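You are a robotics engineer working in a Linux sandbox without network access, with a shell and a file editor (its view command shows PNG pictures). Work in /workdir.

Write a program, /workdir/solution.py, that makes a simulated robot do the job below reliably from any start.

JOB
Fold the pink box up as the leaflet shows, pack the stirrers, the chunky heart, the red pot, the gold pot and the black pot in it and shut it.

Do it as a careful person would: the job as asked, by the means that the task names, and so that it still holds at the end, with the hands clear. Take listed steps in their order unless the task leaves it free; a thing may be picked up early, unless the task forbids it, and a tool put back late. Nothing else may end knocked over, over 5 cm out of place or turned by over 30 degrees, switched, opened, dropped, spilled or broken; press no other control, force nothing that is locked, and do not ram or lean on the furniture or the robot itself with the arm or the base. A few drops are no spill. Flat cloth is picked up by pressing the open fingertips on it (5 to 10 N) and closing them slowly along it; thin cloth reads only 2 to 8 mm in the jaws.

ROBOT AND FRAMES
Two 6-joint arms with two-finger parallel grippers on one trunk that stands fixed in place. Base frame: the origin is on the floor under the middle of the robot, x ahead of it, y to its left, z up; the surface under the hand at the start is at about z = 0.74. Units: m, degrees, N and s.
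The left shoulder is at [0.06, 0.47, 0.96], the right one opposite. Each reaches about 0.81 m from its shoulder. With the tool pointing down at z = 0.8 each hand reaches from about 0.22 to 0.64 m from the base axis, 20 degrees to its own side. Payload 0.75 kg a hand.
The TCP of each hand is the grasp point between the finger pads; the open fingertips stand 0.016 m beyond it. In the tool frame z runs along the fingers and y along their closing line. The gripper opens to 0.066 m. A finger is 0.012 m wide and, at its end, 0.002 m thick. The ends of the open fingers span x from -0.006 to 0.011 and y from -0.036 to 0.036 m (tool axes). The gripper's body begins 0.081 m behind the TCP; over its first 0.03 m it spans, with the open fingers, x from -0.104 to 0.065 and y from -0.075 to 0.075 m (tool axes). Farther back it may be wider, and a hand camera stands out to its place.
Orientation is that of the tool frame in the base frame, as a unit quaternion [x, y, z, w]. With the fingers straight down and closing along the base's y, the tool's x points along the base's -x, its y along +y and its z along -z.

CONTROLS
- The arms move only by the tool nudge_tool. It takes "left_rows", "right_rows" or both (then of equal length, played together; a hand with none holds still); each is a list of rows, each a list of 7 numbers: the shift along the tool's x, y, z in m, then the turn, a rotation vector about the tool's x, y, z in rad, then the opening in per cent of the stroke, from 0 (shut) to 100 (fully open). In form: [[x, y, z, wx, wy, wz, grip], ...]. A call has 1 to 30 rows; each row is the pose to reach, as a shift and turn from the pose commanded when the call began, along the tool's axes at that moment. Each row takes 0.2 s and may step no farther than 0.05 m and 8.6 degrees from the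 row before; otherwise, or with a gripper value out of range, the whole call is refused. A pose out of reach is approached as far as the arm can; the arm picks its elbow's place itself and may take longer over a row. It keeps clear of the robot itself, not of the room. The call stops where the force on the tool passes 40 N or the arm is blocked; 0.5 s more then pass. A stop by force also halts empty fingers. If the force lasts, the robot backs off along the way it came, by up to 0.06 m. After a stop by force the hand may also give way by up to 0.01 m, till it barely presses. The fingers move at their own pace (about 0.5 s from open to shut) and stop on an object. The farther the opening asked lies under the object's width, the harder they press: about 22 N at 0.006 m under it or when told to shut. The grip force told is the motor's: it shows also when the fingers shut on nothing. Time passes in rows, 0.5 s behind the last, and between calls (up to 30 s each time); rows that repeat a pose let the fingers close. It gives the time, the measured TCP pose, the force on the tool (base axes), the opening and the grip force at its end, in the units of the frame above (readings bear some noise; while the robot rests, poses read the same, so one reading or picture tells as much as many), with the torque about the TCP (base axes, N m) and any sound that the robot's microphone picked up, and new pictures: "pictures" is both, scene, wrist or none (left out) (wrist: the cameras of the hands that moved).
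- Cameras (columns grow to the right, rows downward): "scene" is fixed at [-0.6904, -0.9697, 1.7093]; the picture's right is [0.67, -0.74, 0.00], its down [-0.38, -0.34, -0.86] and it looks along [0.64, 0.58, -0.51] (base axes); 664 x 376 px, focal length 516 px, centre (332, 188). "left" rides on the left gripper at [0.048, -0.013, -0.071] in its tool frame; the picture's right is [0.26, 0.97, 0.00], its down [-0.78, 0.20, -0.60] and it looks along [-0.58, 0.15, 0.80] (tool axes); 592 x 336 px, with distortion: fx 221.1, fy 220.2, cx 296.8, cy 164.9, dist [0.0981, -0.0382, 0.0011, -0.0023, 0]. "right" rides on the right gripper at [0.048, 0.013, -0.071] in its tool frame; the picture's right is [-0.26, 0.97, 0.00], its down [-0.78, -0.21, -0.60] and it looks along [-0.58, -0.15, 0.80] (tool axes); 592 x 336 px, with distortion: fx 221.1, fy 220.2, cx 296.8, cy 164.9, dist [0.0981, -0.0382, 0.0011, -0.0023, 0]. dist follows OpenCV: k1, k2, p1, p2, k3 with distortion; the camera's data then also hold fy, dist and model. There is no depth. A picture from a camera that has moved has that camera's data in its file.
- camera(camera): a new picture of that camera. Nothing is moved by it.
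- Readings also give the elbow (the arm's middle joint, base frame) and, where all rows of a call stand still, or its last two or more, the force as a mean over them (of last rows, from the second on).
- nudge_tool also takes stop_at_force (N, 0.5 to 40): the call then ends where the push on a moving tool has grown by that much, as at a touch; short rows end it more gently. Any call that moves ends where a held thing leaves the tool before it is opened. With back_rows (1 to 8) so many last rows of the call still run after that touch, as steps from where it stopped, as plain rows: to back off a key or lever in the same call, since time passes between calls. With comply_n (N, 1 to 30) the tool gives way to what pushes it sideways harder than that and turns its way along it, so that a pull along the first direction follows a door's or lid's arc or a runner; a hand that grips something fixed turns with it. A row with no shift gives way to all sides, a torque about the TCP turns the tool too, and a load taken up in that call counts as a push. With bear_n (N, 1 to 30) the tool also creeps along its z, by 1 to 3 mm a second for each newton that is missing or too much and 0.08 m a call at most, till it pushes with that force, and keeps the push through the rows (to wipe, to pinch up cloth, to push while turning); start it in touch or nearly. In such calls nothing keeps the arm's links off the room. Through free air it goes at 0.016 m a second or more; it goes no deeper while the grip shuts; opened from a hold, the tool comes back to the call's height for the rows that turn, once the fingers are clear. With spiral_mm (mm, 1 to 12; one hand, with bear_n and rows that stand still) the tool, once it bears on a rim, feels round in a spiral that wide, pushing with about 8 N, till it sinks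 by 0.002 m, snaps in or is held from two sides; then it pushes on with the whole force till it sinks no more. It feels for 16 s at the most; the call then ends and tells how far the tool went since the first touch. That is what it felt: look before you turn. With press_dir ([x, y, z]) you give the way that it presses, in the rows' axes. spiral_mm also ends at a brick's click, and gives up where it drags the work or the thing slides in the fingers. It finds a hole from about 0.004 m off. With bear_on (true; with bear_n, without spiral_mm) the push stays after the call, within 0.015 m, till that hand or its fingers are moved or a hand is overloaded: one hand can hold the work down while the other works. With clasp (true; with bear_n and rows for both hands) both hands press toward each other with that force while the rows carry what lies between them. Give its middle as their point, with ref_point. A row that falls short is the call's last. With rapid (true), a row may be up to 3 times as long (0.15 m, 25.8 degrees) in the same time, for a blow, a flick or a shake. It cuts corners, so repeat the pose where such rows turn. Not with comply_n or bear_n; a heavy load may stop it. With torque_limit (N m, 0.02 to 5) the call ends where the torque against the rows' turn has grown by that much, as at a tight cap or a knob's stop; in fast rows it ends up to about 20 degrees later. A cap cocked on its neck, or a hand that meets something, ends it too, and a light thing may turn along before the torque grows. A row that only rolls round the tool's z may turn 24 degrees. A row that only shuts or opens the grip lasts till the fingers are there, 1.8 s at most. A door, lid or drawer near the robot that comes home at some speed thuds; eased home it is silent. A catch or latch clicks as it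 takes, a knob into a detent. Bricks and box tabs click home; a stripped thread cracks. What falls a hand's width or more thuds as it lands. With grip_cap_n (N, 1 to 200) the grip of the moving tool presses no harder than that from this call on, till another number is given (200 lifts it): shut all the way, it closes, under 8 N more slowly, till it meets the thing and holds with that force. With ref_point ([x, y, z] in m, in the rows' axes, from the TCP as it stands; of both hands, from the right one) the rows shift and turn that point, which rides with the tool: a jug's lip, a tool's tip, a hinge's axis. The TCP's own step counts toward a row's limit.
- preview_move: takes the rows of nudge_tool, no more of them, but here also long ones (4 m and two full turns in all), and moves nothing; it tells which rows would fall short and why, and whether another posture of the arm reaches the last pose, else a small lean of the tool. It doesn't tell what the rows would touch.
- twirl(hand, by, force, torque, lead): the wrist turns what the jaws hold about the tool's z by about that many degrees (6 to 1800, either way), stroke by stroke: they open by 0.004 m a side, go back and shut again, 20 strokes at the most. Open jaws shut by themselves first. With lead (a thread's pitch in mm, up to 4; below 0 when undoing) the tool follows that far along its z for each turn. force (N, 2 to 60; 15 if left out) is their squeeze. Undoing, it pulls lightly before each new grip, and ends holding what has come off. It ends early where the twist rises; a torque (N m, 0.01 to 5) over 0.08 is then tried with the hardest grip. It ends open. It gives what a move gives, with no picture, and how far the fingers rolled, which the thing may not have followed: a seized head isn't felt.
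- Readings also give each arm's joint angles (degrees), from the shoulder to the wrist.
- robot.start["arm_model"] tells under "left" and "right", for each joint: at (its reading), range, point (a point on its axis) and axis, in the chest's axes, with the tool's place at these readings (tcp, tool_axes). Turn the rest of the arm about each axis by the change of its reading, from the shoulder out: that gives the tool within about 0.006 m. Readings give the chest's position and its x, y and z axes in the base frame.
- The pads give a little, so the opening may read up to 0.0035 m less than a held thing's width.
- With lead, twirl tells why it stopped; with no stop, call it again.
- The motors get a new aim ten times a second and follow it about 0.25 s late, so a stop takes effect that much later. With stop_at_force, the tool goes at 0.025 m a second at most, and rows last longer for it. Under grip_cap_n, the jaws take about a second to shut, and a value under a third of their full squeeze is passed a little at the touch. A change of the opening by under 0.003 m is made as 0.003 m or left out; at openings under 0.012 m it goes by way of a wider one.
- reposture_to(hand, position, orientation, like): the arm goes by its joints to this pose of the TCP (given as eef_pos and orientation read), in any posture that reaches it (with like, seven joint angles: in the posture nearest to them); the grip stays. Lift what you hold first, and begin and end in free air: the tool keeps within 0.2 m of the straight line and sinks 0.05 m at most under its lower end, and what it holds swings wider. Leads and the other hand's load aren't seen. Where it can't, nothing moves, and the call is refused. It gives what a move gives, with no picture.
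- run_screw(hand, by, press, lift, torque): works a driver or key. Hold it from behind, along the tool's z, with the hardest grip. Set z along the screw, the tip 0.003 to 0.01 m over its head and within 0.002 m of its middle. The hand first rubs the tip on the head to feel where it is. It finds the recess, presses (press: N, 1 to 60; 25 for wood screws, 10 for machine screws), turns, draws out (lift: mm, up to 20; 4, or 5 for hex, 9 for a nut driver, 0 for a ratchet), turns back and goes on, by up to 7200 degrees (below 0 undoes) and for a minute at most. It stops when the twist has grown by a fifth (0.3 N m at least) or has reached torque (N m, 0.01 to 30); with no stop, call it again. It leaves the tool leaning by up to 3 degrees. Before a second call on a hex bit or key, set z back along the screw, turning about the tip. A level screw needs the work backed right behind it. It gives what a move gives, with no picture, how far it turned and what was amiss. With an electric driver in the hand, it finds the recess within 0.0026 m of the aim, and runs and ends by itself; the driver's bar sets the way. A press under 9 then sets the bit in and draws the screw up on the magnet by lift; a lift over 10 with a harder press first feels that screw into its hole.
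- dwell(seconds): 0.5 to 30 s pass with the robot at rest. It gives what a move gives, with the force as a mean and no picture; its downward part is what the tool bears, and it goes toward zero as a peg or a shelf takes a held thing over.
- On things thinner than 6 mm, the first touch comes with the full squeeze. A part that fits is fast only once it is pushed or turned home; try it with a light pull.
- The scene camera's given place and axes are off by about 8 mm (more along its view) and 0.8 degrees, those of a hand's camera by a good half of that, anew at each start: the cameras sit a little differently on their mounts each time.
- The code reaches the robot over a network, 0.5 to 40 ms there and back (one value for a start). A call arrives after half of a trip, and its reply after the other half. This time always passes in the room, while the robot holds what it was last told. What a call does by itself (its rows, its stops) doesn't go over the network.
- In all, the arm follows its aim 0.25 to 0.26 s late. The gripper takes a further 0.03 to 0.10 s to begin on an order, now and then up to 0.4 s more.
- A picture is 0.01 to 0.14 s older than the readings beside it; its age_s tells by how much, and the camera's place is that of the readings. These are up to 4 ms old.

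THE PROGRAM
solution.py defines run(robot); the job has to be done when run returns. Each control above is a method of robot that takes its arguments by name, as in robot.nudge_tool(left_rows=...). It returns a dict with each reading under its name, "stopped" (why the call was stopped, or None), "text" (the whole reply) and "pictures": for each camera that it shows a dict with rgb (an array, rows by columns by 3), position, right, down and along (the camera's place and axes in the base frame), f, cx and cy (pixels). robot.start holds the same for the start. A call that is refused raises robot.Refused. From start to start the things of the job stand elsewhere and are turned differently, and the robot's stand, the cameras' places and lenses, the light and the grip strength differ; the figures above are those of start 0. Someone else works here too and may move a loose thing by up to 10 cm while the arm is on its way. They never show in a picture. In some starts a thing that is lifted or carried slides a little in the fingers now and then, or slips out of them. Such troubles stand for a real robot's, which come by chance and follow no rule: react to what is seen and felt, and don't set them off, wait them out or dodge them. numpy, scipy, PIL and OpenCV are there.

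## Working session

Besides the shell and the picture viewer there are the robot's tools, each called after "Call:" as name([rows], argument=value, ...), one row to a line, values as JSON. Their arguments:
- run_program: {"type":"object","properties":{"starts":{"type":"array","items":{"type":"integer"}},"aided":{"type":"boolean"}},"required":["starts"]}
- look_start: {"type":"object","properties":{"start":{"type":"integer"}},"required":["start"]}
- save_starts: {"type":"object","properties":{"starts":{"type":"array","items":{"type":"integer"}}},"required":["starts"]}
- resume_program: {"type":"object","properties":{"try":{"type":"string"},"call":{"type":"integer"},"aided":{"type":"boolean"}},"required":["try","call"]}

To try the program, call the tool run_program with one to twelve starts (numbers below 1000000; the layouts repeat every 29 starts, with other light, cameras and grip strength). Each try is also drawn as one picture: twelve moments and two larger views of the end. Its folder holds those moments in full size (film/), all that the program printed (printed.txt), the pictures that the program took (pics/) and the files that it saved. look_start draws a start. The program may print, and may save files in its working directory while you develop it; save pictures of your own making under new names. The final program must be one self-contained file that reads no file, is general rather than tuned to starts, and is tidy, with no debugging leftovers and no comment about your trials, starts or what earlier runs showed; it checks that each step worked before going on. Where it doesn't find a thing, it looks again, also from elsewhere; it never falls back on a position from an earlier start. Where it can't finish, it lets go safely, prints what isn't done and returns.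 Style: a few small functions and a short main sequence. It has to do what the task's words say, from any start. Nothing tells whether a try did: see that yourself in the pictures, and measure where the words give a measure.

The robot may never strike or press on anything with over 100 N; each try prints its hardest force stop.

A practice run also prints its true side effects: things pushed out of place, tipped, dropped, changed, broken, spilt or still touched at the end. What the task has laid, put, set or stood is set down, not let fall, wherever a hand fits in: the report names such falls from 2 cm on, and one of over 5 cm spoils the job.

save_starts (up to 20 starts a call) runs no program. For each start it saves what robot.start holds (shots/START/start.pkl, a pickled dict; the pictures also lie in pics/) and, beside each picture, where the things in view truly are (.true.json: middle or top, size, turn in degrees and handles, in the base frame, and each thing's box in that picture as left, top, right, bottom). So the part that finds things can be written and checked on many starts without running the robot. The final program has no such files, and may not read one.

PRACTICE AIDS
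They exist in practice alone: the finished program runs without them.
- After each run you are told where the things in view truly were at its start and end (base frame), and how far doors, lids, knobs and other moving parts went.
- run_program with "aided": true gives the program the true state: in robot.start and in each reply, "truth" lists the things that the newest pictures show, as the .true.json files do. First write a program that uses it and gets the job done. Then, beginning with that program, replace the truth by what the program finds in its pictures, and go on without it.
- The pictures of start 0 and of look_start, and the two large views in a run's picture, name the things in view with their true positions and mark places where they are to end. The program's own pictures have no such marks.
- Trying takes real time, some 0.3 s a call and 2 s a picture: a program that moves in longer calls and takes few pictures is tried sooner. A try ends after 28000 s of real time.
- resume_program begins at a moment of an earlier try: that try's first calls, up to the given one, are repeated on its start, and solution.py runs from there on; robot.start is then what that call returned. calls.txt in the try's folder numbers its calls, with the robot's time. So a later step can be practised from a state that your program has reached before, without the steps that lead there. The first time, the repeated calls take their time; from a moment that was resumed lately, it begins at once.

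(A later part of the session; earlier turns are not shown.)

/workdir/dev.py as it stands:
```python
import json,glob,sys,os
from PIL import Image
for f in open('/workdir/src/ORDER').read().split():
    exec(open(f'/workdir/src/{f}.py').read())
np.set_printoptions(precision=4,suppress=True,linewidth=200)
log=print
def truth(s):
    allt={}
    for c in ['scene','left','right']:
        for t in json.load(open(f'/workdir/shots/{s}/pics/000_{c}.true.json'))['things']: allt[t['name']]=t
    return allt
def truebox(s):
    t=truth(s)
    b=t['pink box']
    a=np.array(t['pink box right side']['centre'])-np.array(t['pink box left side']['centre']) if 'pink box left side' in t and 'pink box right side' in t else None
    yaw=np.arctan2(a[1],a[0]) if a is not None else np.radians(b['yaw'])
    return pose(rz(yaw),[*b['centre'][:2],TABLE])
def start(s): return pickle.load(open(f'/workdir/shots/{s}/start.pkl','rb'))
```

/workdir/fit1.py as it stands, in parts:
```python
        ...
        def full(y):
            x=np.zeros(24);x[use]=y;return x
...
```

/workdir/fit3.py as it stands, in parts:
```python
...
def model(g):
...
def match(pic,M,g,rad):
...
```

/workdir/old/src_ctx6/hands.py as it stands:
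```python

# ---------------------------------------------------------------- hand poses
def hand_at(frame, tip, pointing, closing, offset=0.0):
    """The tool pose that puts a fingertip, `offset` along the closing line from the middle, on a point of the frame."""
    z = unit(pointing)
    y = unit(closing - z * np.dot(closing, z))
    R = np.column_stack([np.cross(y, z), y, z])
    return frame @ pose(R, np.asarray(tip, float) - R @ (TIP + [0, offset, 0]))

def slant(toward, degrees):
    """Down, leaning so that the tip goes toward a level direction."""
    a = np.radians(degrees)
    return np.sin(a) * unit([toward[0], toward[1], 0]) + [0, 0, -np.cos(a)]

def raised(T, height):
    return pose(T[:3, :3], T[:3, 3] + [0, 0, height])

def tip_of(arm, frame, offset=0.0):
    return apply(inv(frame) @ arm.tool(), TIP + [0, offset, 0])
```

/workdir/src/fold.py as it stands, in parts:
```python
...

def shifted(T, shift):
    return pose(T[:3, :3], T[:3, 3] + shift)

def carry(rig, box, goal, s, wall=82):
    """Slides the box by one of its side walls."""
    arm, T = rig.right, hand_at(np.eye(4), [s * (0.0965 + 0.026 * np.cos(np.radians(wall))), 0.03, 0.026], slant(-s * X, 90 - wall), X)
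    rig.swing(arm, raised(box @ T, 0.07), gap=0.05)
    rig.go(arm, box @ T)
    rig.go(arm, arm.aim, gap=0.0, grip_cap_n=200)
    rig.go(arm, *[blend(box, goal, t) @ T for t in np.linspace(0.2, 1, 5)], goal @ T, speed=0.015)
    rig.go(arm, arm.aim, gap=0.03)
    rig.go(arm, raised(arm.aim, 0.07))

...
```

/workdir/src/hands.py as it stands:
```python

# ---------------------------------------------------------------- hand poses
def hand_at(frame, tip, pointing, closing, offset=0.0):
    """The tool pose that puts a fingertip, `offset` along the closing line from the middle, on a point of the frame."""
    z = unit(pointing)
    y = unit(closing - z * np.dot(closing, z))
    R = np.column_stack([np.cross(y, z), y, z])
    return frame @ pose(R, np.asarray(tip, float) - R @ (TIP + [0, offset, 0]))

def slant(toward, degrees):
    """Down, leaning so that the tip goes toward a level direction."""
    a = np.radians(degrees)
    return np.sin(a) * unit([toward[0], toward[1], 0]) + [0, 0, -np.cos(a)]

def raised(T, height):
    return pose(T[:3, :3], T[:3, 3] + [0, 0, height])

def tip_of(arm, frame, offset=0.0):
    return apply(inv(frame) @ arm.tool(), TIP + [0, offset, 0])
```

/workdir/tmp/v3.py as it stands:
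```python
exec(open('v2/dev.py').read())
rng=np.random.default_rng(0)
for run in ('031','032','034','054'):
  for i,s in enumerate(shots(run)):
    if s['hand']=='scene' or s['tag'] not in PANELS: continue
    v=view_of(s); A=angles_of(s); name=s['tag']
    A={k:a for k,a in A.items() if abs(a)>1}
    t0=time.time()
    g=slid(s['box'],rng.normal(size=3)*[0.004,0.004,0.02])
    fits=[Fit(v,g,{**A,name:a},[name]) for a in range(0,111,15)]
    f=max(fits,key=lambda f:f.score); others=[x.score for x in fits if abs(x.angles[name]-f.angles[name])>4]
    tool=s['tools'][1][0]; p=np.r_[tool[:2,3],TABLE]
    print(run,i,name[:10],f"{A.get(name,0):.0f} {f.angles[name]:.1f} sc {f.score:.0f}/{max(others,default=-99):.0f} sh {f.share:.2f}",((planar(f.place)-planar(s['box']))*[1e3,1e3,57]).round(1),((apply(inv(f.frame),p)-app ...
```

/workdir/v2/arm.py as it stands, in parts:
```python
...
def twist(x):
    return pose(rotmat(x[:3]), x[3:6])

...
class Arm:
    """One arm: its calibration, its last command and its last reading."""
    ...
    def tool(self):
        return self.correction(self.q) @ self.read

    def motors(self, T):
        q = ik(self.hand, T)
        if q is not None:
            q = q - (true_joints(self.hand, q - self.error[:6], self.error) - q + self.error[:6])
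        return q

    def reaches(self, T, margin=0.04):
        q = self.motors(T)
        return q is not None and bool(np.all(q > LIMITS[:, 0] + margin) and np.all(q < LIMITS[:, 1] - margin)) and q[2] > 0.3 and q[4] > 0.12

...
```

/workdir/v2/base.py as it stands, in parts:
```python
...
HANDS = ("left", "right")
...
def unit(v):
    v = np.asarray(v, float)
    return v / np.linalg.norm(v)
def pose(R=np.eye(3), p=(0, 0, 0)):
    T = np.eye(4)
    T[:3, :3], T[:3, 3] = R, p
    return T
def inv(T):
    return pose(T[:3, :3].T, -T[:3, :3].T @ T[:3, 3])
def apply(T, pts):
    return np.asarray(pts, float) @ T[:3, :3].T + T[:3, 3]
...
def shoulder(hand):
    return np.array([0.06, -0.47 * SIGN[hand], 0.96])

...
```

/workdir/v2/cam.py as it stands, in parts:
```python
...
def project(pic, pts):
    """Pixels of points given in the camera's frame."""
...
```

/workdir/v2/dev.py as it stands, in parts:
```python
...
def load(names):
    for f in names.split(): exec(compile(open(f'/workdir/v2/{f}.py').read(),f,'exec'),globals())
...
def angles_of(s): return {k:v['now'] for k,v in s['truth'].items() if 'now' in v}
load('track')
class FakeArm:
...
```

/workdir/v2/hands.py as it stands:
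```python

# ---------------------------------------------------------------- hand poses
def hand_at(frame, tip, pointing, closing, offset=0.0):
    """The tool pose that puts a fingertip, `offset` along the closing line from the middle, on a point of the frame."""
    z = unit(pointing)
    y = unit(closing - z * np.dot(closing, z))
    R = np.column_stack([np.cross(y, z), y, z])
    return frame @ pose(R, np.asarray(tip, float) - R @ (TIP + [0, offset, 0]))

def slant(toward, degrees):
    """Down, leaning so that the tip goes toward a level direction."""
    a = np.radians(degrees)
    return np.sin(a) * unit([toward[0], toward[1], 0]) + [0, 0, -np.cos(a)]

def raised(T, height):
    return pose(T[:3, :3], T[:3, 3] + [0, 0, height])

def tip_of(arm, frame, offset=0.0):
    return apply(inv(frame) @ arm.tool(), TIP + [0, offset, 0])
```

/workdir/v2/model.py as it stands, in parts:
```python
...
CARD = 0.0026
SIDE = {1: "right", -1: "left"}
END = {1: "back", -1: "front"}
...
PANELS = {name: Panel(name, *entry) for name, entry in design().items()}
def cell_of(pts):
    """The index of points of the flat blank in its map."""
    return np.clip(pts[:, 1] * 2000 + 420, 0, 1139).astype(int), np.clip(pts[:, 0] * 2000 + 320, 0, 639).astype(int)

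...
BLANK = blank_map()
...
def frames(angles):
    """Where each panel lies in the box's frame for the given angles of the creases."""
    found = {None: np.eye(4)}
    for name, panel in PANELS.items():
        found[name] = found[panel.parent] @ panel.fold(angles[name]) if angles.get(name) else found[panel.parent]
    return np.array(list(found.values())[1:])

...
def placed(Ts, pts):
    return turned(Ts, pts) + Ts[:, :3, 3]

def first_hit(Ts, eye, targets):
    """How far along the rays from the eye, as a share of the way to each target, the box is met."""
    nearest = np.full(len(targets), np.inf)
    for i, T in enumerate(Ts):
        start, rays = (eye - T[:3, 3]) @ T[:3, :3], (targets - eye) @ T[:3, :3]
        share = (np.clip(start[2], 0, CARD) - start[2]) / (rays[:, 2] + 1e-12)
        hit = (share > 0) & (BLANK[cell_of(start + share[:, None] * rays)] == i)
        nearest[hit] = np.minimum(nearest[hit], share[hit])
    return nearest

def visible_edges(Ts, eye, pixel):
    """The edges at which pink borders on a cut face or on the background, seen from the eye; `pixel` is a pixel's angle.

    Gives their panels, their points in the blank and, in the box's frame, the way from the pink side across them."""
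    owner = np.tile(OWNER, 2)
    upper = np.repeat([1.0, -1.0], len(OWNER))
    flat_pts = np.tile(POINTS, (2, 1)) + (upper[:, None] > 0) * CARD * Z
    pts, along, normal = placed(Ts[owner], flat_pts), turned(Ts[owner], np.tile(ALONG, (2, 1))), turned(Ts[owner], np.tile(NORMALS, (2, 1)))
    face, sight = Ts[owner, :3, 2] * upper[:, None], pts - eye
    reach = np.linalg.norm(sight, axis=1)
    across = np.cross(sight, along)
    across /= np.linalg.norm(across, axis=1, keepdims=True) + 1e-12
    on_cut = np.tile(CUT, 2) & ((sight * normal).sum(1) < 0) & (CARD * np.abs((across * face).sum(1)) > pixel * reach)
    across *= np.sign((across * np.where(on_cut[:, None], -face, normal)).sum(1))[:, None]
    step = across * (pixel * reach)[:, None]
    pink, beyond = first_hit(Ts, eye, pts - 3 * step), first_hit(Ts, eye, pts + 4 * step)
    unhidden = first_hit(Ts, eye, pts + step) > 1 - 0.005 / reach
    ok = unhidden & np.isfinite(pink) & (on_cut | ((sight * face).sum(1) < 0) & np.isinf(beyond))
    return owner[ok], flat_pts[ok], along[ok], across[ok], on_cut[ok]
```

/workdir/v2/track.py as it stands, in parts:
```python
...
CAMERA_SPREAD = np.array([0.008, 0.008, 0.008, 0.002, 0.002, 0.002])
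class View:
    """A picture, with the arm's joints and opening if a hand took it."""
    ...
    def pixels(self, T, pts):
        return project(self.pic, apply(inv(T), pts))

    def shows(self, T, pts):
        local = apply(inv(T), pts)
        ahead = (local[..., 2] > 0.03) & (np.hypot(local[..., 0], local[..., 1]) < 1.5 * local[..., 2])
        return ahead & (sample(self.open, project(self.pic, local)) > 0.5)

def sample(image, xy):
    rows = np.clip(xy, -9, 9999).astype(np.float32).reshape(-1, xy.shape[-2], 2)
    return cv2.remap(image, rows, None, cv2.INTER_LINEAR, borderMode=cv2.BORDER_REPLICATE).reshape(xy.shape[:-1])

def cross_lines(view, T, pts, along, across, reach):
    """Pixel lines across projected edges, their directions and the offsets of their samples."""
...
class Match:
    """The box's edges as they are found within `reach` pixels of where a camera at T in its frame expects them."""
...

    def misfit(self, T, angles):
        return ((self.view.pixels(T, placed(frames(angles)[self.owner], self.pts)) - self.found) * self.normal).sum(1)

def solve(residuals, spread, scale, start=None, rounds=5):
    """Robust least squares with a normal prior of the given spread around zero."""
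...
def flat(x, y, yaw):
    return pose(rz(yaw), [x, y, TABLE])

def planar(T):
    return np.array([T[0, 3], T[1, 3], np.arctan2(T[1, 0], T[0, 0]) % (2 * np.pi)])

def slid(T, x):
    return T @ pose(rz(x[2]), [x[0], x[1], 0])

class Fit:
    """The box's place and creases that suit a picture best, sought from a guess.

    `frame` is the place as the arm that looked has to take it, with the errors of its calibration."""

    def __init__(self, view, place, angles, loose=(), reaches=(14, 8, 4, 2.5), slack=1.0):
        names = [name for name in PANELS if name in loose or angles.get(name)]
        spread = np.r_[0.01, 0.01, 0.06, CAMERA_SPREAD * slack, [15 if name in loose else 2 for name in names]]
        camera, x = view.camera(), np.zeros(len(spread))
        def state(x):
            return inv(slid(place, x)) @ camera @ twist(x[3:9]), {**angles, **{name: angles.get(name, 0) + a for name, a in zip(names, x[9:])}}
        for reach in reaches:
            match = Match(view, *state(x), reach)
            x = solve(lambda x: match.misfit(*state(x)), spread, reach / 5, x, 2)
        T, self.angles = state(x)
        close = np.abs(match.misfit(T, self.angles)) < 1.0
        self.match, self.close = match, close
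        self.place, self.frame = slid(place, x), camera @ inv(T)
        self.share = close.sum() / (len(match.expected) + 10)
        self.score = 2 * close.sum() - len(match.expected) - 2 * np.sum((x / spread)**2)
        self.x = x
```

View /workdir/tmp/m.png

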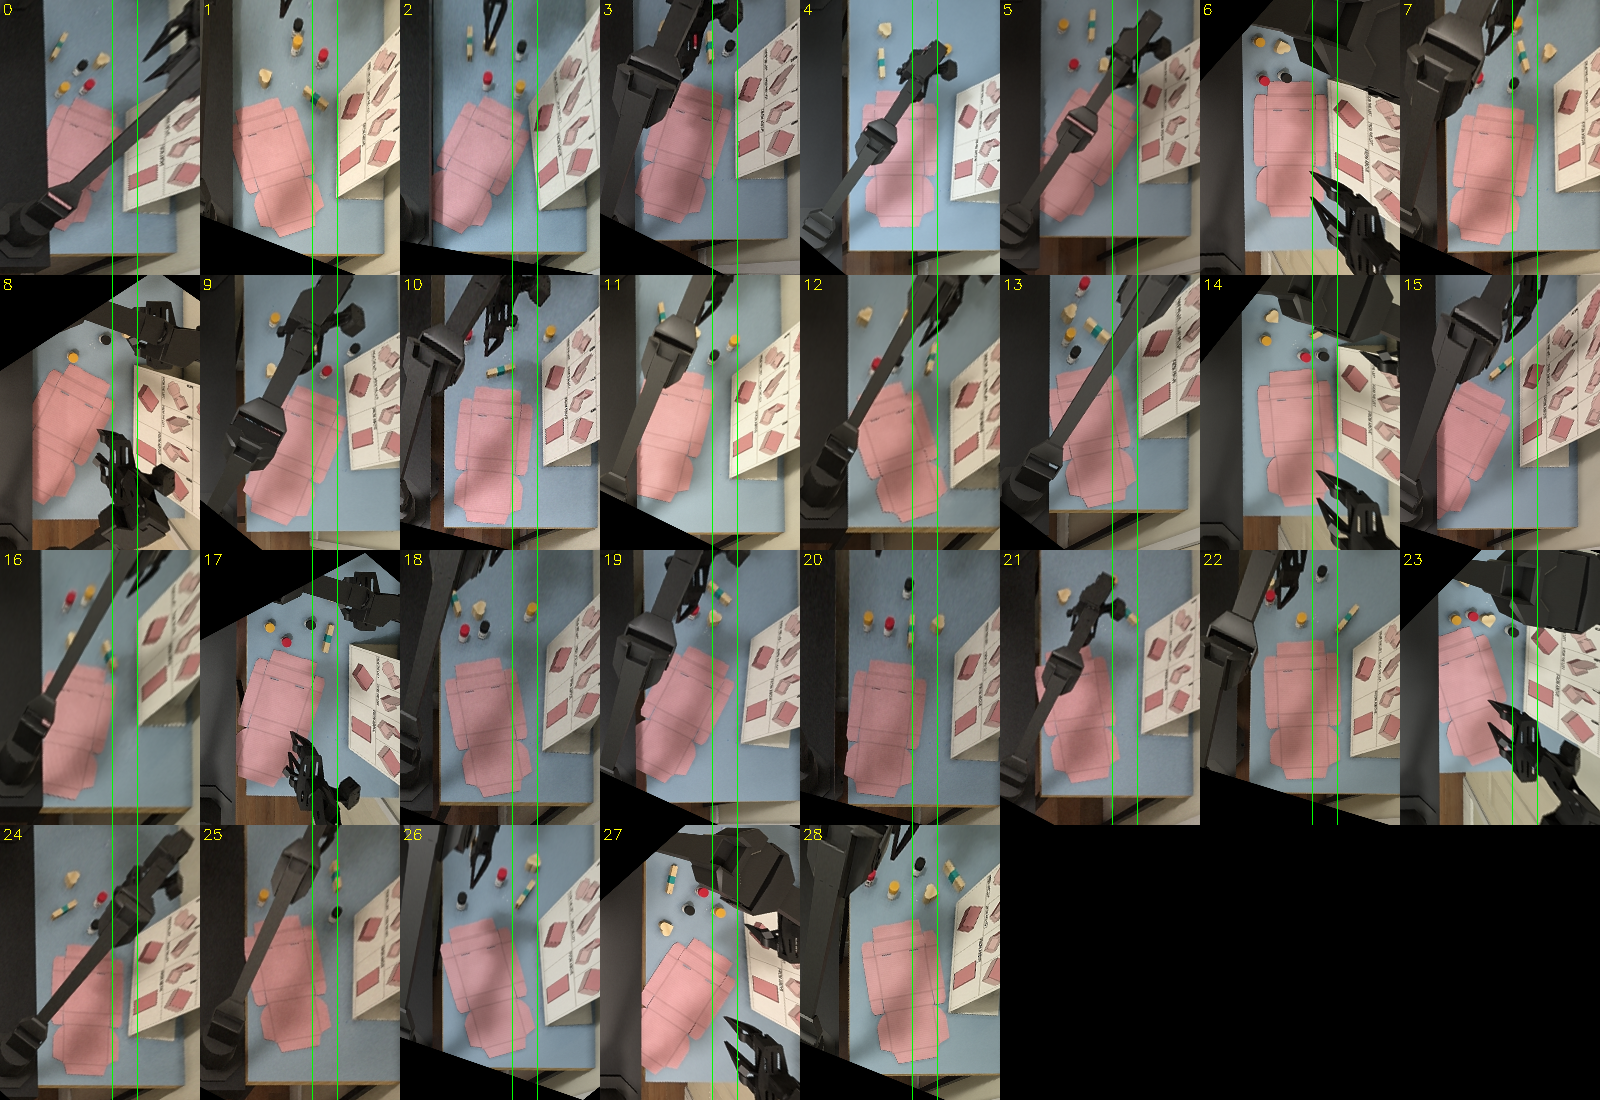

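```bash
cd /workdir; python3 - <<'E'
s=open('v2/model.py').read()
s=s.replace("""    pink, beyond = first_hit(Ts, eye, pts - 3 * step), first_hit(Ts, eye, pts + 4 * step)
    unhidden = first_hit(Ts, eye, pts + step) > 1 - 0.005 / reach
    ok = unhidden & np.isfinite(pink) & (on_cut | ((sight * face).sum(1) < 0) & np.isinf(beyond))
    return owner[ok], flat_pts[ok], along[ok], across[ok], on_cut[ok]
""","""    pink, close, beyond = (first_hit(Ts, eye, pts + k * step) for k in (-3, 0.6, 4))
    outline = ((sight * face).sum(1) < 0) & np.isinf(close) & np.isinf(beyond)
    ok = np.isfinite(pink) & (outline | on_cut & (close > 1 - 0.004 / reach))
    return owner[ok], flat_pts[ok], along[ok], across[ok], on_cut[ok]
""")
s=s.replace("""        share = (np.clip(start[2], 0, CARD) - start[2]) / (rays[:, 2] + 1e-12)
        hit = (share > 0) & (BLANK[cell_of(start + share[:, None] * rays)] == i)
        nearest[hit] = np.minimum(nearest[hit], share[hit])
""","""        share = (np.clip(start[2], 0, CARD) - start[2]) / (rays[:, 2] + 1e-12)
        hit = (share > 0) & (BLANK[cell_of(start + share[:, None] * rays)] == i)
        nearest[hit] = np.minimum(nearest[hit], share[hit])
""")
open('v2/model.py','w').write(s)
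E
python3 tmp/v3.py | tail -13 | cut -c1-60
cat > tmp/cov.py <<'E'
exec(open('v2/dev.py').read()); load('hands')
ST=pickle.load(open('shots/0/start.pkl','rb')); ARMS={h:Arm(h,ST) for h in HANDS}
def cov(hand,tool,A,names,work,occl=None):
    arm=ARMS[hand]; v=View(ST['pictures'][hand],arm); cam=tool@arm.mount
    Ts=frames(A); o,p,al,ac,cut=visible_edges(Ts,cam[:3,3],1/221); P=placed(Ts[o],p)
    keep=np.intersect1d(np.unique(np.c_[v.pixels(cam,P)//3,p[:,2]],axis=0,return_index=True)[1],np.flatnonzero(v.shows(cam,P)))
    o,p,al,ac,P=o[keep],p[keep],al[keep],ac[keep],P[keep]
    xy,n,_=cross_lines(v,cam,P,al,ac,1)
    ns=[k for k in PANELS if k in names or A.get(k)]
    sp=np.r_[.01,.01,.06,CAMERA_SPREAD,[15 if k in names else 2 for k in ns]]
    def st(x): return inv(slid(np.eye(4),x))@cam@twist(x[3:9]),{**A,**{k:A.get(k,0)+a for k,a in zip(ns,x[9:])}}
    def r(x):
        T,B=st(x); return (v.pixels(T,placed(frames(B)[o],p))*n).sum(1)
    def out(x):
        T,B=st(x); return np.r_[apply(T@inv(cam),work)*1e3,[B[k] for k in names]]
    E=np.diag(sp)*1e-3; z=np.zeros(len(sp))
    J=np.column_stack([(r(e)-r(z))*1e3 for e in E]); G=np.column_stack([(out(e)-out(z))*1e3 for e in E])
    C=np.linalg.inv(J.T@J/1.5**2+np.eye(len(sp)))
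    return len(o),np.sqrt(np.diag(G@C@G.T))
TRAY={'front wall':90,'wall top':92,'inner wall':87,**{f'{s} side':90 for s in SIDE.values()},**{f'{s} {e} ear':88 for s in SIDE.values() for e in END.values()}}
def best(hand,poses,states,names,work,n=5):
    res=[]
    for key,T in poses.items():
        cs=[cov(hand,T,A,names,work) for A in states]; m=np.max([c[1] for c in cs],0)
        res.append((np.linalg.norm(m[:2])+m[2]*.5+m[3:].sum()*.4,key,min(c[0] for c in cs),m.round(1)))
    res.sort(key=lambda r:r[0]); print(names,work)
    for r in res[:n]: print('  ',*r[1:])
if __name__=='__main__':
  for s in (-1,1):
    nm=f'{SIDE[s]} side'
    best('right',{(x,y,h):hand_at(np.eye(4),[s*x,y,h],-Z,X) for x in (0,.04,.08,.12) for y in (0,.04,.08,.12,.16) for h in (.12,.18)},[{nm:a,f'{SIDE[-s]} side':b} for a in (0,22,40,55,78) for b in (0,78)],[nm],[s*.0965,.02,0])
    nm=f'{SIDE[s]} lid wing'
    best('right',{(x,y,h):hand_at(np.eye(4),[s*x,y,h],-Z,X) for x in (0,.04,.08,.12) for y in (.18,.22,.26,.3) for h in (.12,.18)},[{**TRAY,nm:a,f'{SIDE[-s]} lid wing':0 if s<0 else 92} for a in (0,22,40,60,92)],[nm],[s*.0924,.23,0])
E
python3 tmp/cov.py
```

```text
054 0 left lid w 0 3.1 sc 42/33 sh 0.63 [-6.6  2.8  1.9] [ 1
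054 1 left lid w 11 -12.6 sc 59/52 sh 0.70 [-3.4  3.3  2.1] 
054 2 left lid w 34 35.2 sc 81/31 sh 0.72 [-3.1  4.1  0.6] [
054 3 left lid w 84 84.6 sc 78/21 sh 0.69 [-2.9  6.1  0.6] [
054 4 left lid w 97 97.3 sc 112/79 sh 0.73 [-2.7  5.   0.5] 
054 7 right lid  0 3.2 sc 179/171 sh 0.87 [-2.6  2.1  0.9] [
054 8 right lid  27 27.7 sc 173/79 sh 0.88 [-3.6  2.7  0.8] 
054 9 right lid  46 46.3 sc 162/93 sh 0.87 [-2.5  3.   0.7] 
054 10 right lid  92 92.1 sc 214/194 sh 0.87 [-3.8  3.2  1.4
054 11 lid flap 0 -0.2 sc 48/18 sh 0.82 [-1.7  5.   1. ] [3.
054 12 lid flap 27 27.6 sc 49/-31 sh 0.84 [-2.8  3.7  0.3] [
054 13 lid flap 41 41.4 sc 48/-36 sh 0.83 [-2.   4.2  0.4] [
054 14 lid flap 55 55.1 sc 42/-37 sh 0.81 [-1.6  4.4  0.6] [
['left side'] [-0.0965, 0.02, 0]
   (0, 0.16, 0.12) 130 [0.4 0.4 0.6 2.2]
   (0.04, 0.16, 0.12) 124 [0.5 0.5 0.7 2.1]
   (0.04, 0.12, 0.12) 113 [0.5 0.4 0.9 2.2]
   (0.08, 0.16, 0.12) 117 [0.4 0.5 0.8 2.3]
   (0.08, 0.12, 0.12) 104 [0.5 0.4 0.9 2.3]
['left lid wing'] [-0.0924, 0.23, 0]
   (0, 0.3, 0.12) 188 [0.3 0.2 0.6 2.9]
   (0.04, 0.3, 0.12) 155 [0.3 0.3 0.7 2.9]
   (0.08, 0.3, 0.12) 143 [0.3 0.5 0.9 2.7]
   (0.08, 0.3, 0.18) 164 [0.3 0.6 0.9 3. ]
   (0, 0.3, 0.18) 222 [0.3 0.3 0.7 4. ]
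['right side'] [0.0965, 0.02, 0]
   (0.04, 0.16, 0.12) 134 [0.4 0.4 0.7 1.9]
   (0.08, 0.16, 0.12) 151 [0.5 0.5 0.8 1.9]
   (0.08, 0.12, 0.12) 141 [0.6 0.3 0.8 1.8]
   (0.04, 0.12, 0.12) 124 [0.4 0.4 0.8 2.3]
   (0.12, 0.16, 0.12) 139 [0.5 0.5 0.8 2.1]
['right lid wing'] [0.0924, 0.23, 0]
   (0.08, 0.3, 0.12) 230 [0.3 0.2 0.7 2.5]
   (0.12, 0.3, 0.12) 248 [0.3 0.2 0.7 2.8]
   (0.04, 0.3, 0.12) 206 [0.2 0.3 0.7 3. ]
   (0.08, 0.3, 0.18) 253 [0.3 0.2 0.7 3.2]
   (0.08, 0.26, 0.12) 224 [0.4 0.3 0.6 3.1]
```

```bash
cd /workdir; python3 - <<'E'
import pickle,glob,collections
h=pickle.load(open('runs/046_start20/hist.pkl','rb'))
for n,name,r in h:
    if n==300: print({k:v for k,v in r.items() if k not in('truth',)})
c=collections.Counter()
for f in glob.glob('runs/*/hist.pkl'):
    try: h=pickle.load(open(f,'rb'))
    except Exception: continue
    for x in h:
        r=x[-1]
        if r.get('stopped'): c['STOP '+r['stopped'][:60]]+=1
        for l in r['text'].split('\n'):
            if 'heard' in l: c[l]+=1
print(c.most_common(20))
E
```

```text
{'stopped': None, 'text': "time: 566.8\nleft_eef_pos: [0.4181, -0.0141, 0.7697]\nleft_orientation: [0.016, 1.0, -0.026, -0.005]\nleft_contact_force: [4.7, -5.9, -0.6]\nleft_wrist_torque: [0.12, 0.06, 0.03]\nleft_finger_gap: 0.0087\nleft_gripper_force: 13.3\nleft_joint angles: [52.8, 67.2, 0.0, 32.9, 2.3, 77.9, 50.3]\nleft_elbow: [0.241, 0.231, 1.021]\nright_eef_pos: [0.3016, -0.0167, 0.8076]\nright_orientation: [-0.657, 0.722, -0.046, 0.213]\nright_contact_force: [3.0, 3.1, 28.3]\nright_wrist_torque: [0.27, -0.3, 0.22]\nright_finger_gap: 0.0\nright_gripper_force: 25.0\nright_joint angles: [67.7, 32.9, 0.0, 96.7, -28.2, 33.3, 4.4]\nright_elbow: [0.1411, -0.2731, 1.1799]\nright joints allow a turn about the tool's z of: [170.0, -50.0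]\nchest position: [-0.0002, 0.0002, 0.96]\nchest axes: [[1.0, 0.0, 0.0002], [0.0, 1.0, -0.0001], [-0.0002, 0.0001, 1.0]]\nheard: click, click", 'time': 566.8, 'left_eef_pos': [0.4181, -0.0141, 0.7697], 'left_orientation': [0.016, 1.0, -0.026, -0.005], 'left_contact_force': [4.7, -5.9, -0.6], 'left_wrist_torque': [0.12, 0.06, 0.03], 'left_finger_gap': 0.0087, 'left_gripper_force': 13.3, 'left_joint angles': [52.8, 67.2, 0.0, 32.9, 2.3, 77.9, 50.3], 'left_elbow': [0.241, 0.231, 1.021], 'right_eef_pos': [0.3016, -0.0167, 0.8076], 'right_orientation': [-0.657, 0.722, -0.046, 0.213], 'right_contact_force': [3.0, 3.1, 28.3], 'right_wrist_torque': [0.27, -0.3, 0.22], 'right_finger_gap': 0.0, 'right_gripper_force': 25.0, 'right_joint angles': [67.7, 32.9, 0.0, 96.7, -28.2, 33.3, 4.4], 'right_elbow': [0.1411, -0.2731, 1.1799], "right joints allow a turn about the tool's z of": [170.0, -50.0], 'chest position': [-0.0002, 0.0002, 0.96], 'chest axes': [[1.0, 0.0, 0.0002], [0.0, 1.0, -0.0001], [-0.0002, 0.0001, 1.0]], 'heard': 'click, click'}
[('STOP stopped in row 1 (right hand): the force on the tool passed ', 9), ('STOP stopped in row 2 (right hand): the force on the tool passed ', 2), ('STOP stopped in row 3 (right hand): the force on the tool passed ', 2), ('STOP stopped in row 8 (left hand): the held thing left the tool; ', 1), ('STOP stopped in row 3 (left hand): the force on the tool passed i', 1), ('STOP stopped (right hand): the force on the tool passed its limit', 1), ('STOP stopped in row 7 (right hand): the force on the tool passed ', 1), ('STOP stopped in row 28 (right hand): the held thing left the tool', 1), ('STOP stopped in row 28 (right hand): the force on the tool passed', 1), ('STOP stopped in row 2 (left hand): the force on the tool passed i', 1), ('STOP stopped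 in row 6 (left hand): the held thing left the tool; ', 1), ('heard: click, click', 1)]
```

```bash
cd /workdir; cat > tmp/cov2.py <<'E'
__name__='x'; exec(open('tmp/cov.py').read())
I=np.eye(4)
def grid(xs,ys,hs,ways={'X':(-Z,X),'-Y':(-Z,-Y)}): return {(w,x,y,h):hand_at(I,[x,y,h],*ways[w]) for w in ways for x in xs for y in ys for h in hs}
W={**TRAY,'left lid wing':92,'right lid wing':92}
best('right',grid((0,.05,.1),(.26,.3,.34,.38),(.12,.17)),[{**W,'lid flap':a} for a in (0,25,42,58)],['lid flap'],[0,.3,0],4)
S={'left side':78,'right side':78}; E={f'{s} {e} ear':86 for s in SIDE.values() for e in END.values()}
best('right',grid((0,.05,.1),(-.14,-.1,-.05,0),(.12,.17)),[{**S,**E,'wall top':a} for a in (0,6,12)],['wall top'],[0,-.144,0],4)
best('right',grid((0,.05,.1),(-.05,0,.05,.1,.15),(.12,.17,.22)),[{**S,**{k:a for k in E}} for a in (0,86)],list(E),[0,0,0.03],4)
best('right',grid((0,.05,.1),(-.1,-.05,0,.05,.1),(.13,.17,.22)),[{**S,**E,'wall top':11,'front wall':a} for a in (10,53)],['front wall'],[0.09,0,0.03],4)
LW={'l0':(-Z,-Y),'l25':(slant(Y,25),-Y),'l40':(slant(Y,40),-Y),'f0':(-Z,-X),'f25':(slant(Y,25),-X)}
best('left',grid((0,.05,.1),(-.22,-.17,-.12),(.12,.17),LW),[{**S,**E,'wall top':9}],['wall top'],[0,-.19,0.0],6)
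best('left',grid((0,.05,.1),(-.22,-.17,-.12),(.14,.19),LW),[{**S,**E,'wall top':11,'front wall':53}],['front wall'],[0,-.08,0.05],6)
best('left',grid((0,.05,.1),(-.17,-.12,-.07,0),(.12,.17),LW),[TRAY],['front wall'],[0,-.08,0.05],6)
E
python3 tmp/cov2.py
```

```text
['lid flap'] [0, 0.3, 0]
   ('X', 0.1, 0.26, 0.12) 313 [0.2 0.3 0.6 1.6]
   ('X', 0.1, 0.3, 0.12) 309 [0.3 0.4 0.7 1.8]
   ('X', 0.1, 0.26, 0.17) 295 [0.3 0.4 0.8 2.2]
   ('X', 0.05, 0.3, 0.12) 223 [0.3 0.5 0.7 2.2]
['wall top'] [0, -0.144, 0]
   ('-Y', 0.1, 0, 0.12) 347 [0.2 0.3 0.6 1.1]
   ('-Y', 0.1, -0.14, 0.12) 334 [0.2 0.3 0.5 1.4]
   ('-Y', 0.1, -0.05, 0.12) 321 [0.2 0.3 0.6 1.5]
   ('-Y', 0.1, -0.1, 0.12) 315 [0.2 0.3 0.6 1.5]
['right back ear', 'right front ear', 'left back ear', 'left front ear'] [0, 0, 0.03]
   ('X', 0.05, 0.1, 0.12) 136 [0.7 0.5 0.6 1.1 1.5 1.2 1.7]
   ('X', 0.05, 0.1, 0.17) 151 [0.7 0.5 0.7 1.2 1.5 1.2 1.5]
   ('X', 0, 0.1, 0.17) 123 [0.7 0.6 0.8 2.2 1.6 1.1 1.5]
   ('X', 0.05, 0.1, 0.22) 148 [0.7 0.7 0.9 1.7 1.5 1.3 1.5]
['front wall'] [0.09, 0, 0.03]
   ('-Y', 0.1, -0.05, 0.13) 321 [0.2 0.3 0.5 1. ]
   ('-Y', 0.1, -0.1, 0.13) 306 [0.2 0.3 0.5 1. ]
   ('-Y', 0.1, 0, 0.13) 346 [0.2 0.3 0.5 1.1]
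   ('-Y', 0.1, 0, 0.17) 294 [0.2 0.3 0.6 1.3]
['wall top'] [0, -0.19, 0.0]
   ('f0', 0.1, -0.12, 0.12) 243 [0.3 0.2 0.4 1. ]
   ('f25', 0.1, -0.17, 0.12) 194 [0.4 0.4 0.5 0.8]
   ('f0', 0.05, -0.17, 0.12) 219 [0.3 0.3 0.5 1.1]
   ('f25', 0.05, -0.17, 0.12) 173 [0.4 0.4 0.5 0.9]
   ('l40', 0.1, -0.12, 0.12) 276 [0.3 0.3 0.5 1.2]
   ('l25', 0.1, -0.17, 0.12) 255 [0.3 0.3 0.5 1.2]
['front wall'] [0, -0.08, 0.05]
   ('f25', 0.1, -0.12, 0.14) 311 [0.4 0.4 0.7 0.3]
   ('f0', 0.05, -0.12, 0.14) 275 [0.3 0.4 0.7 0.6]
   ('f25', 0, -0.17, 0.14) 273 [0.4 0.5 0.6 0.5]
   ('f0', 0, -0.12, 0.14) 243 [0.4 0.4 0.8 0.6]
   ('f0', 0.1, -0.12, 0.14) 277 [0.3 0.4 0.8 0.7]
   ('l0', 0.1, -0.12, 0.14) 196 [0.3 0.3 0.8 0.8]
['front wall'] [0, -0.08, 0.05]
   ('f0', 0.1, -0.07, 0.12) 328 [0.3 0.2 0.8 0.5]
   ('l40', 0.1, -0.07, 0.12) 318 [0.3 0.3 0.7 0.6]
   ('l40', 0.05, 0, 0.17) 257 [0.2 0.3 0.8 0.4]
   ('l25', 0.1, -0.07, 0.12) 308 [0.3 0.2 0.8 0.5]
   ('l25', 0.1, 0, 0.12) 294 [0.3 0.3 0.6 0.6]
   ('l40', 0.1, 0, 0.12) 296 [0.3 0.4 0.7 0.6]
```

```bash
cd /workdir; python3 - <<'E'
s=open('v2/track.py').read()
s=s[:s.index('class Fit:')]
s=s.replace("""    def misfit(self, T, angles):""","""    def keep(self, chosen):
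        self.owner, self.pts, self.found, self.normal = (part[chosen] for part in (self.owner, self.pts, self.found, self.normal))

    def misfit(self, T, angles):""")
s+='''class Fit:
    """The box's place and creases that suit a picture best, sought from a guess.

    `frame` is the place as the arm that looked has to take it, with the errors of its calibration."""

    def __init__(self, view, place, angles, loose=(), reaches=(14, 8, 4, 2.5), slack=1.0):
        names = [name for name in PANELS if name in loose or angles.get(name)]
        spread = np.r_[0.01, 0.01, 0.06, CAMERA_SPREAD * slack, [15 if name in loose else 2 for name in names]]
        camera, x = view.camera(), np.zeros(len(spread))
        def state(x):
            return inv(slid(place, x)) @ camera @ twist(x[3:9]), {**angles, **{name: angles.get(name, 0) + a for name, a in zip(names, x[9:])}}
        def residuals(x):
            T, now = state(x)
            return np.r_[self.match.misfit(T, now), np.repeat([min(now[name] + 1, 0) for name in names], 8)]
        for reach in reaches:
            self.match = Match(view, *state(x), reach)
            x = solve(residuals, spread, reach / 5, x, 2)
        T, self.angles = state(x)
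        self.match.keep(np.abs(self.match.misfit(T, self.angles)) < 1.0)
        self.place, self.frame = slid(place, x), camera @ inv(T)
        found, expected = len(self.match.owner), len(self.match.expected)
        self.share, self.score = found / (expected + 20), 2 * found - expected - 2 * np.sum((x / spread)**2)

def surface(angles, spacing=0.017):
    """Points spread over the panels, in the box's frame."""
    xs, ys = np.meshgrid(np.arange(-0.144, 0.15, spacing), np.arange(-0.19, 0.345, spacing))
    pts = np.c_[xs.ravel(), ys.ravel(), np.full(xs.size, CARD / 2)]
    owner = BLANK[cell_of(pts)]
    return placed(frames(angles)[owner[owner >= 0]], pts[owner >= 0])

def search(view, near, angles, span):
    """The place within `span` of a guess at which the box covers the most pink and the least of other colours."""
    is_pink = view.pink > 0.15 * (view.value + 20)
    evidence = cv2.GaussianBlur(view.open * (is_pink - 2.0 * (~is_pink & (view.value > 70))).astype(np.float32), (0, 0), 2)
    pts, camera = surface(angles).astype(np.float32), inv(view.camera())
    for step, turn, count in ((0.016, 0.1, int(span / 0.016)), (0.004, 0.02, 5)):
        shifts = step * np.mgrid[-count:count + 1, -count:count + 1, 0:1].reshape(3, -1).T
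        tried = []
        for yaw in turn * np.arange(-8, 9):
            T = slid(near, [0, 0, yaw])
            local = (apply(camera @ T, pts) + (shifts @ camera[:3, :3].T)[:, None]).astype(np.float32)
            scores = (sample(evidence, project(view.pic, local)) * (local[..., 2] > 0.6 * np.hypot(local[..., 0], local[..., 1]))).mean(1)
            tried.append((scores.max(), shifted(T, shifts[scores.argmax()])))
        score, near = max(tried, key=lambda entry: entry[0])
    return near, score
'''
open('v2/track.py','w').write(s)
s=open('v2/hands.py').read()
s+='''
def shifted(T, shift):
    return pose(T[:3, :3], T[:3, 3] + shift)

def within_reach(arm, T):
    """The pose, drawn back toward the shoulder till the arm reaches it with ease."""
    for _ in range(40):
        if arm.reaches(T) and arm.motors(T)[2] > 0.5:
            break
        T = shifted(T, 0.01 * unit((shoulder(arm.hand) - T[:3, 3]) * [1, 1, 0]))
    return T
'''
open('v2/hands.py','w').write(s)
E
sed -i "s/^load('track')/load('hands track')/" v2/dev.py
cat >> v2/dev.py <<'E'
def truth(s):
    allt={}
    for c in ['scene','left','right']:
        for t in json.load(open(f'/workdir/shots/{s}/pics/000_{c}.true.json'))['things']: allt[t['name']]=t
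    return allt
def truebox(s):
    t=truth(s); b=t['pink box']
    a=np.array(t['pink box right side']['centre'])-np.array(t['pink box left side']['centre']) if 'pink box left side' in t and 'pink box right side' in t else None
    return flat(*b['centre'][:2],np.arctan2(a[1],a[0]) if a is not None else np.radians(b['yaw']))
def start(s): return pickle.load(open(f'/workdir/shots/{s}/start.pkl','rb'))
def err(A,B): return ((planar(A)-planar(B))*[1e3,1e3,57.3]).round().astype(int)
E
cat > tmp/s1.py <<'E'
exec(open('v2/dev.py').read())
for s in range(40):
    st=start(s); t0=time.time(); out=[]
    for v in (View(st['pictures']['scene']),View(st['pictures']['right'],Arm('right',st))):
        p,sc=search(v,flat(0.38,-0.08,np.pi),{},0.22); out+= [err(p,truebox(s)),round(float(sc),2)]
    print(s,*out,round(time.time()-t0,1),end=' | ' if s%2==0 else '\n')
E
python3 tmp/s1.py
```

```text
0 [-53 -39  -9] 0.49 [3 9 0] 0.75 1.3 | 1 [-3 -4  0] 0.85 [-27  24   3] 0.64 1.2
2 [-3  4  0] 0.81 [1 8 0] 0.69 1.2 | 3 [-8  7  2] 0.87 [-28   3   0] 0.71 1.2
4 [20 14  0] 0.41 [8 2 1] 0.73 1.3 | 5 [12 23  0] 0.56 [ 8 19  1] 0.76 1.3
6 [-6  7  0] 0.88 [ -6 -13   1] 0.62 1.3 | 7 [10 12  0] 0.93 [14  4  2] 0.75 1.2
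8 [-14  -8   1] 0.79 [-10  16   1] 0.57 1.3 | 9 [ -3 -11   2] 0.73 [ 1 -7 -3] 0.7 1.2
10 [-3  4 -1] 0.84 [13  0  1] 0.75 1.3 | 11 [ -5 -23  -1] 0.3 [-17 -19  -3] 0.82 1.2
12 [4 6 0] 0.77 [-8  2 -2] 0.57 1.3 | 13 [ 3 27  0] 0.57 [-49  23   4] 0.62 1.2
14 [ 7 -5  0] 0.86 [ 3 -1  0] 0.65 1.3 | 15 [-1  5  2] 0.64 [-1 -7  6] 0.54 1.2
16 [-34 -20   1] 0.66 [ 10 -32  -2] 0.84 1.3 | 17 [ 1 16  1] 0.74 [  9 -60   3] 0.79 1.3
18 [-20   6   0] 0.82 [ 8 14 -3] 0.68 1.3 | 19 [-9  2  1] 0.86 [ -1 -22  -1] 0.82 1.3
20 [ 6 -5  0] 0.86 [-26   3   6] 0.73 1.3 | 21 [-23 -18   1] 0.64 [ 13 -22   1] 0.59 1.2
22 [24 -6 -1] 0.93 [  0 -10  -1] 0.71 1.3 | 23 [-27  15   1] 0.71 [17 -1  1] 0.59 1.2
24 [-49 -34   2] 0.59 [  3 -10   2] 0.69 1.3 | 25 [  7 -17   1] 0.58 [-9 11  0] 0.69 1.2
26 [-8 -6  0] 0.83 [ 4 10  2] 0.49 1.3 | 27 [  0 -16   0] 0.73 [12 -8 -1] 0.78 1.2
28 [25 23  0] 0.95 [ 9 15  2] 0.55 1.2 | 29 [11 -7 -1] 0.92 [7 9 0] 0.81 1.2
30 [  9 -12  -1] 0.81 [-19  24   0] 0.6 1.3 | 31 [  9 -20  -1] 0.85 [ 1 16  1] 0.72 1.2
32 [ 32 -21  -1] 0.37 [-24  15   4] 0.56 1.3 | 33 [-16   6   1] 0.57 [12 -6  0] 0.7 1.1
34 [-4 11 -1] 0.85 [ 8 39  0] 0.7 0.8 | 35 [ -6 -13   0] 0.86 [-18  -5   2] 0.7 1.1
36 [-6 -4  0] 0.87 [22  8  2] 0.76 0.9 | 37 [-22   0   0] 0.67 [-18   8   1] 0.65 1.0
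38 [ 2  5 -1] 0.91 [-2  5 -3] 0.72 0.9 | 39 [-11 -16   0] 0.76 [  9 -12   3] 0.8 0.8
```

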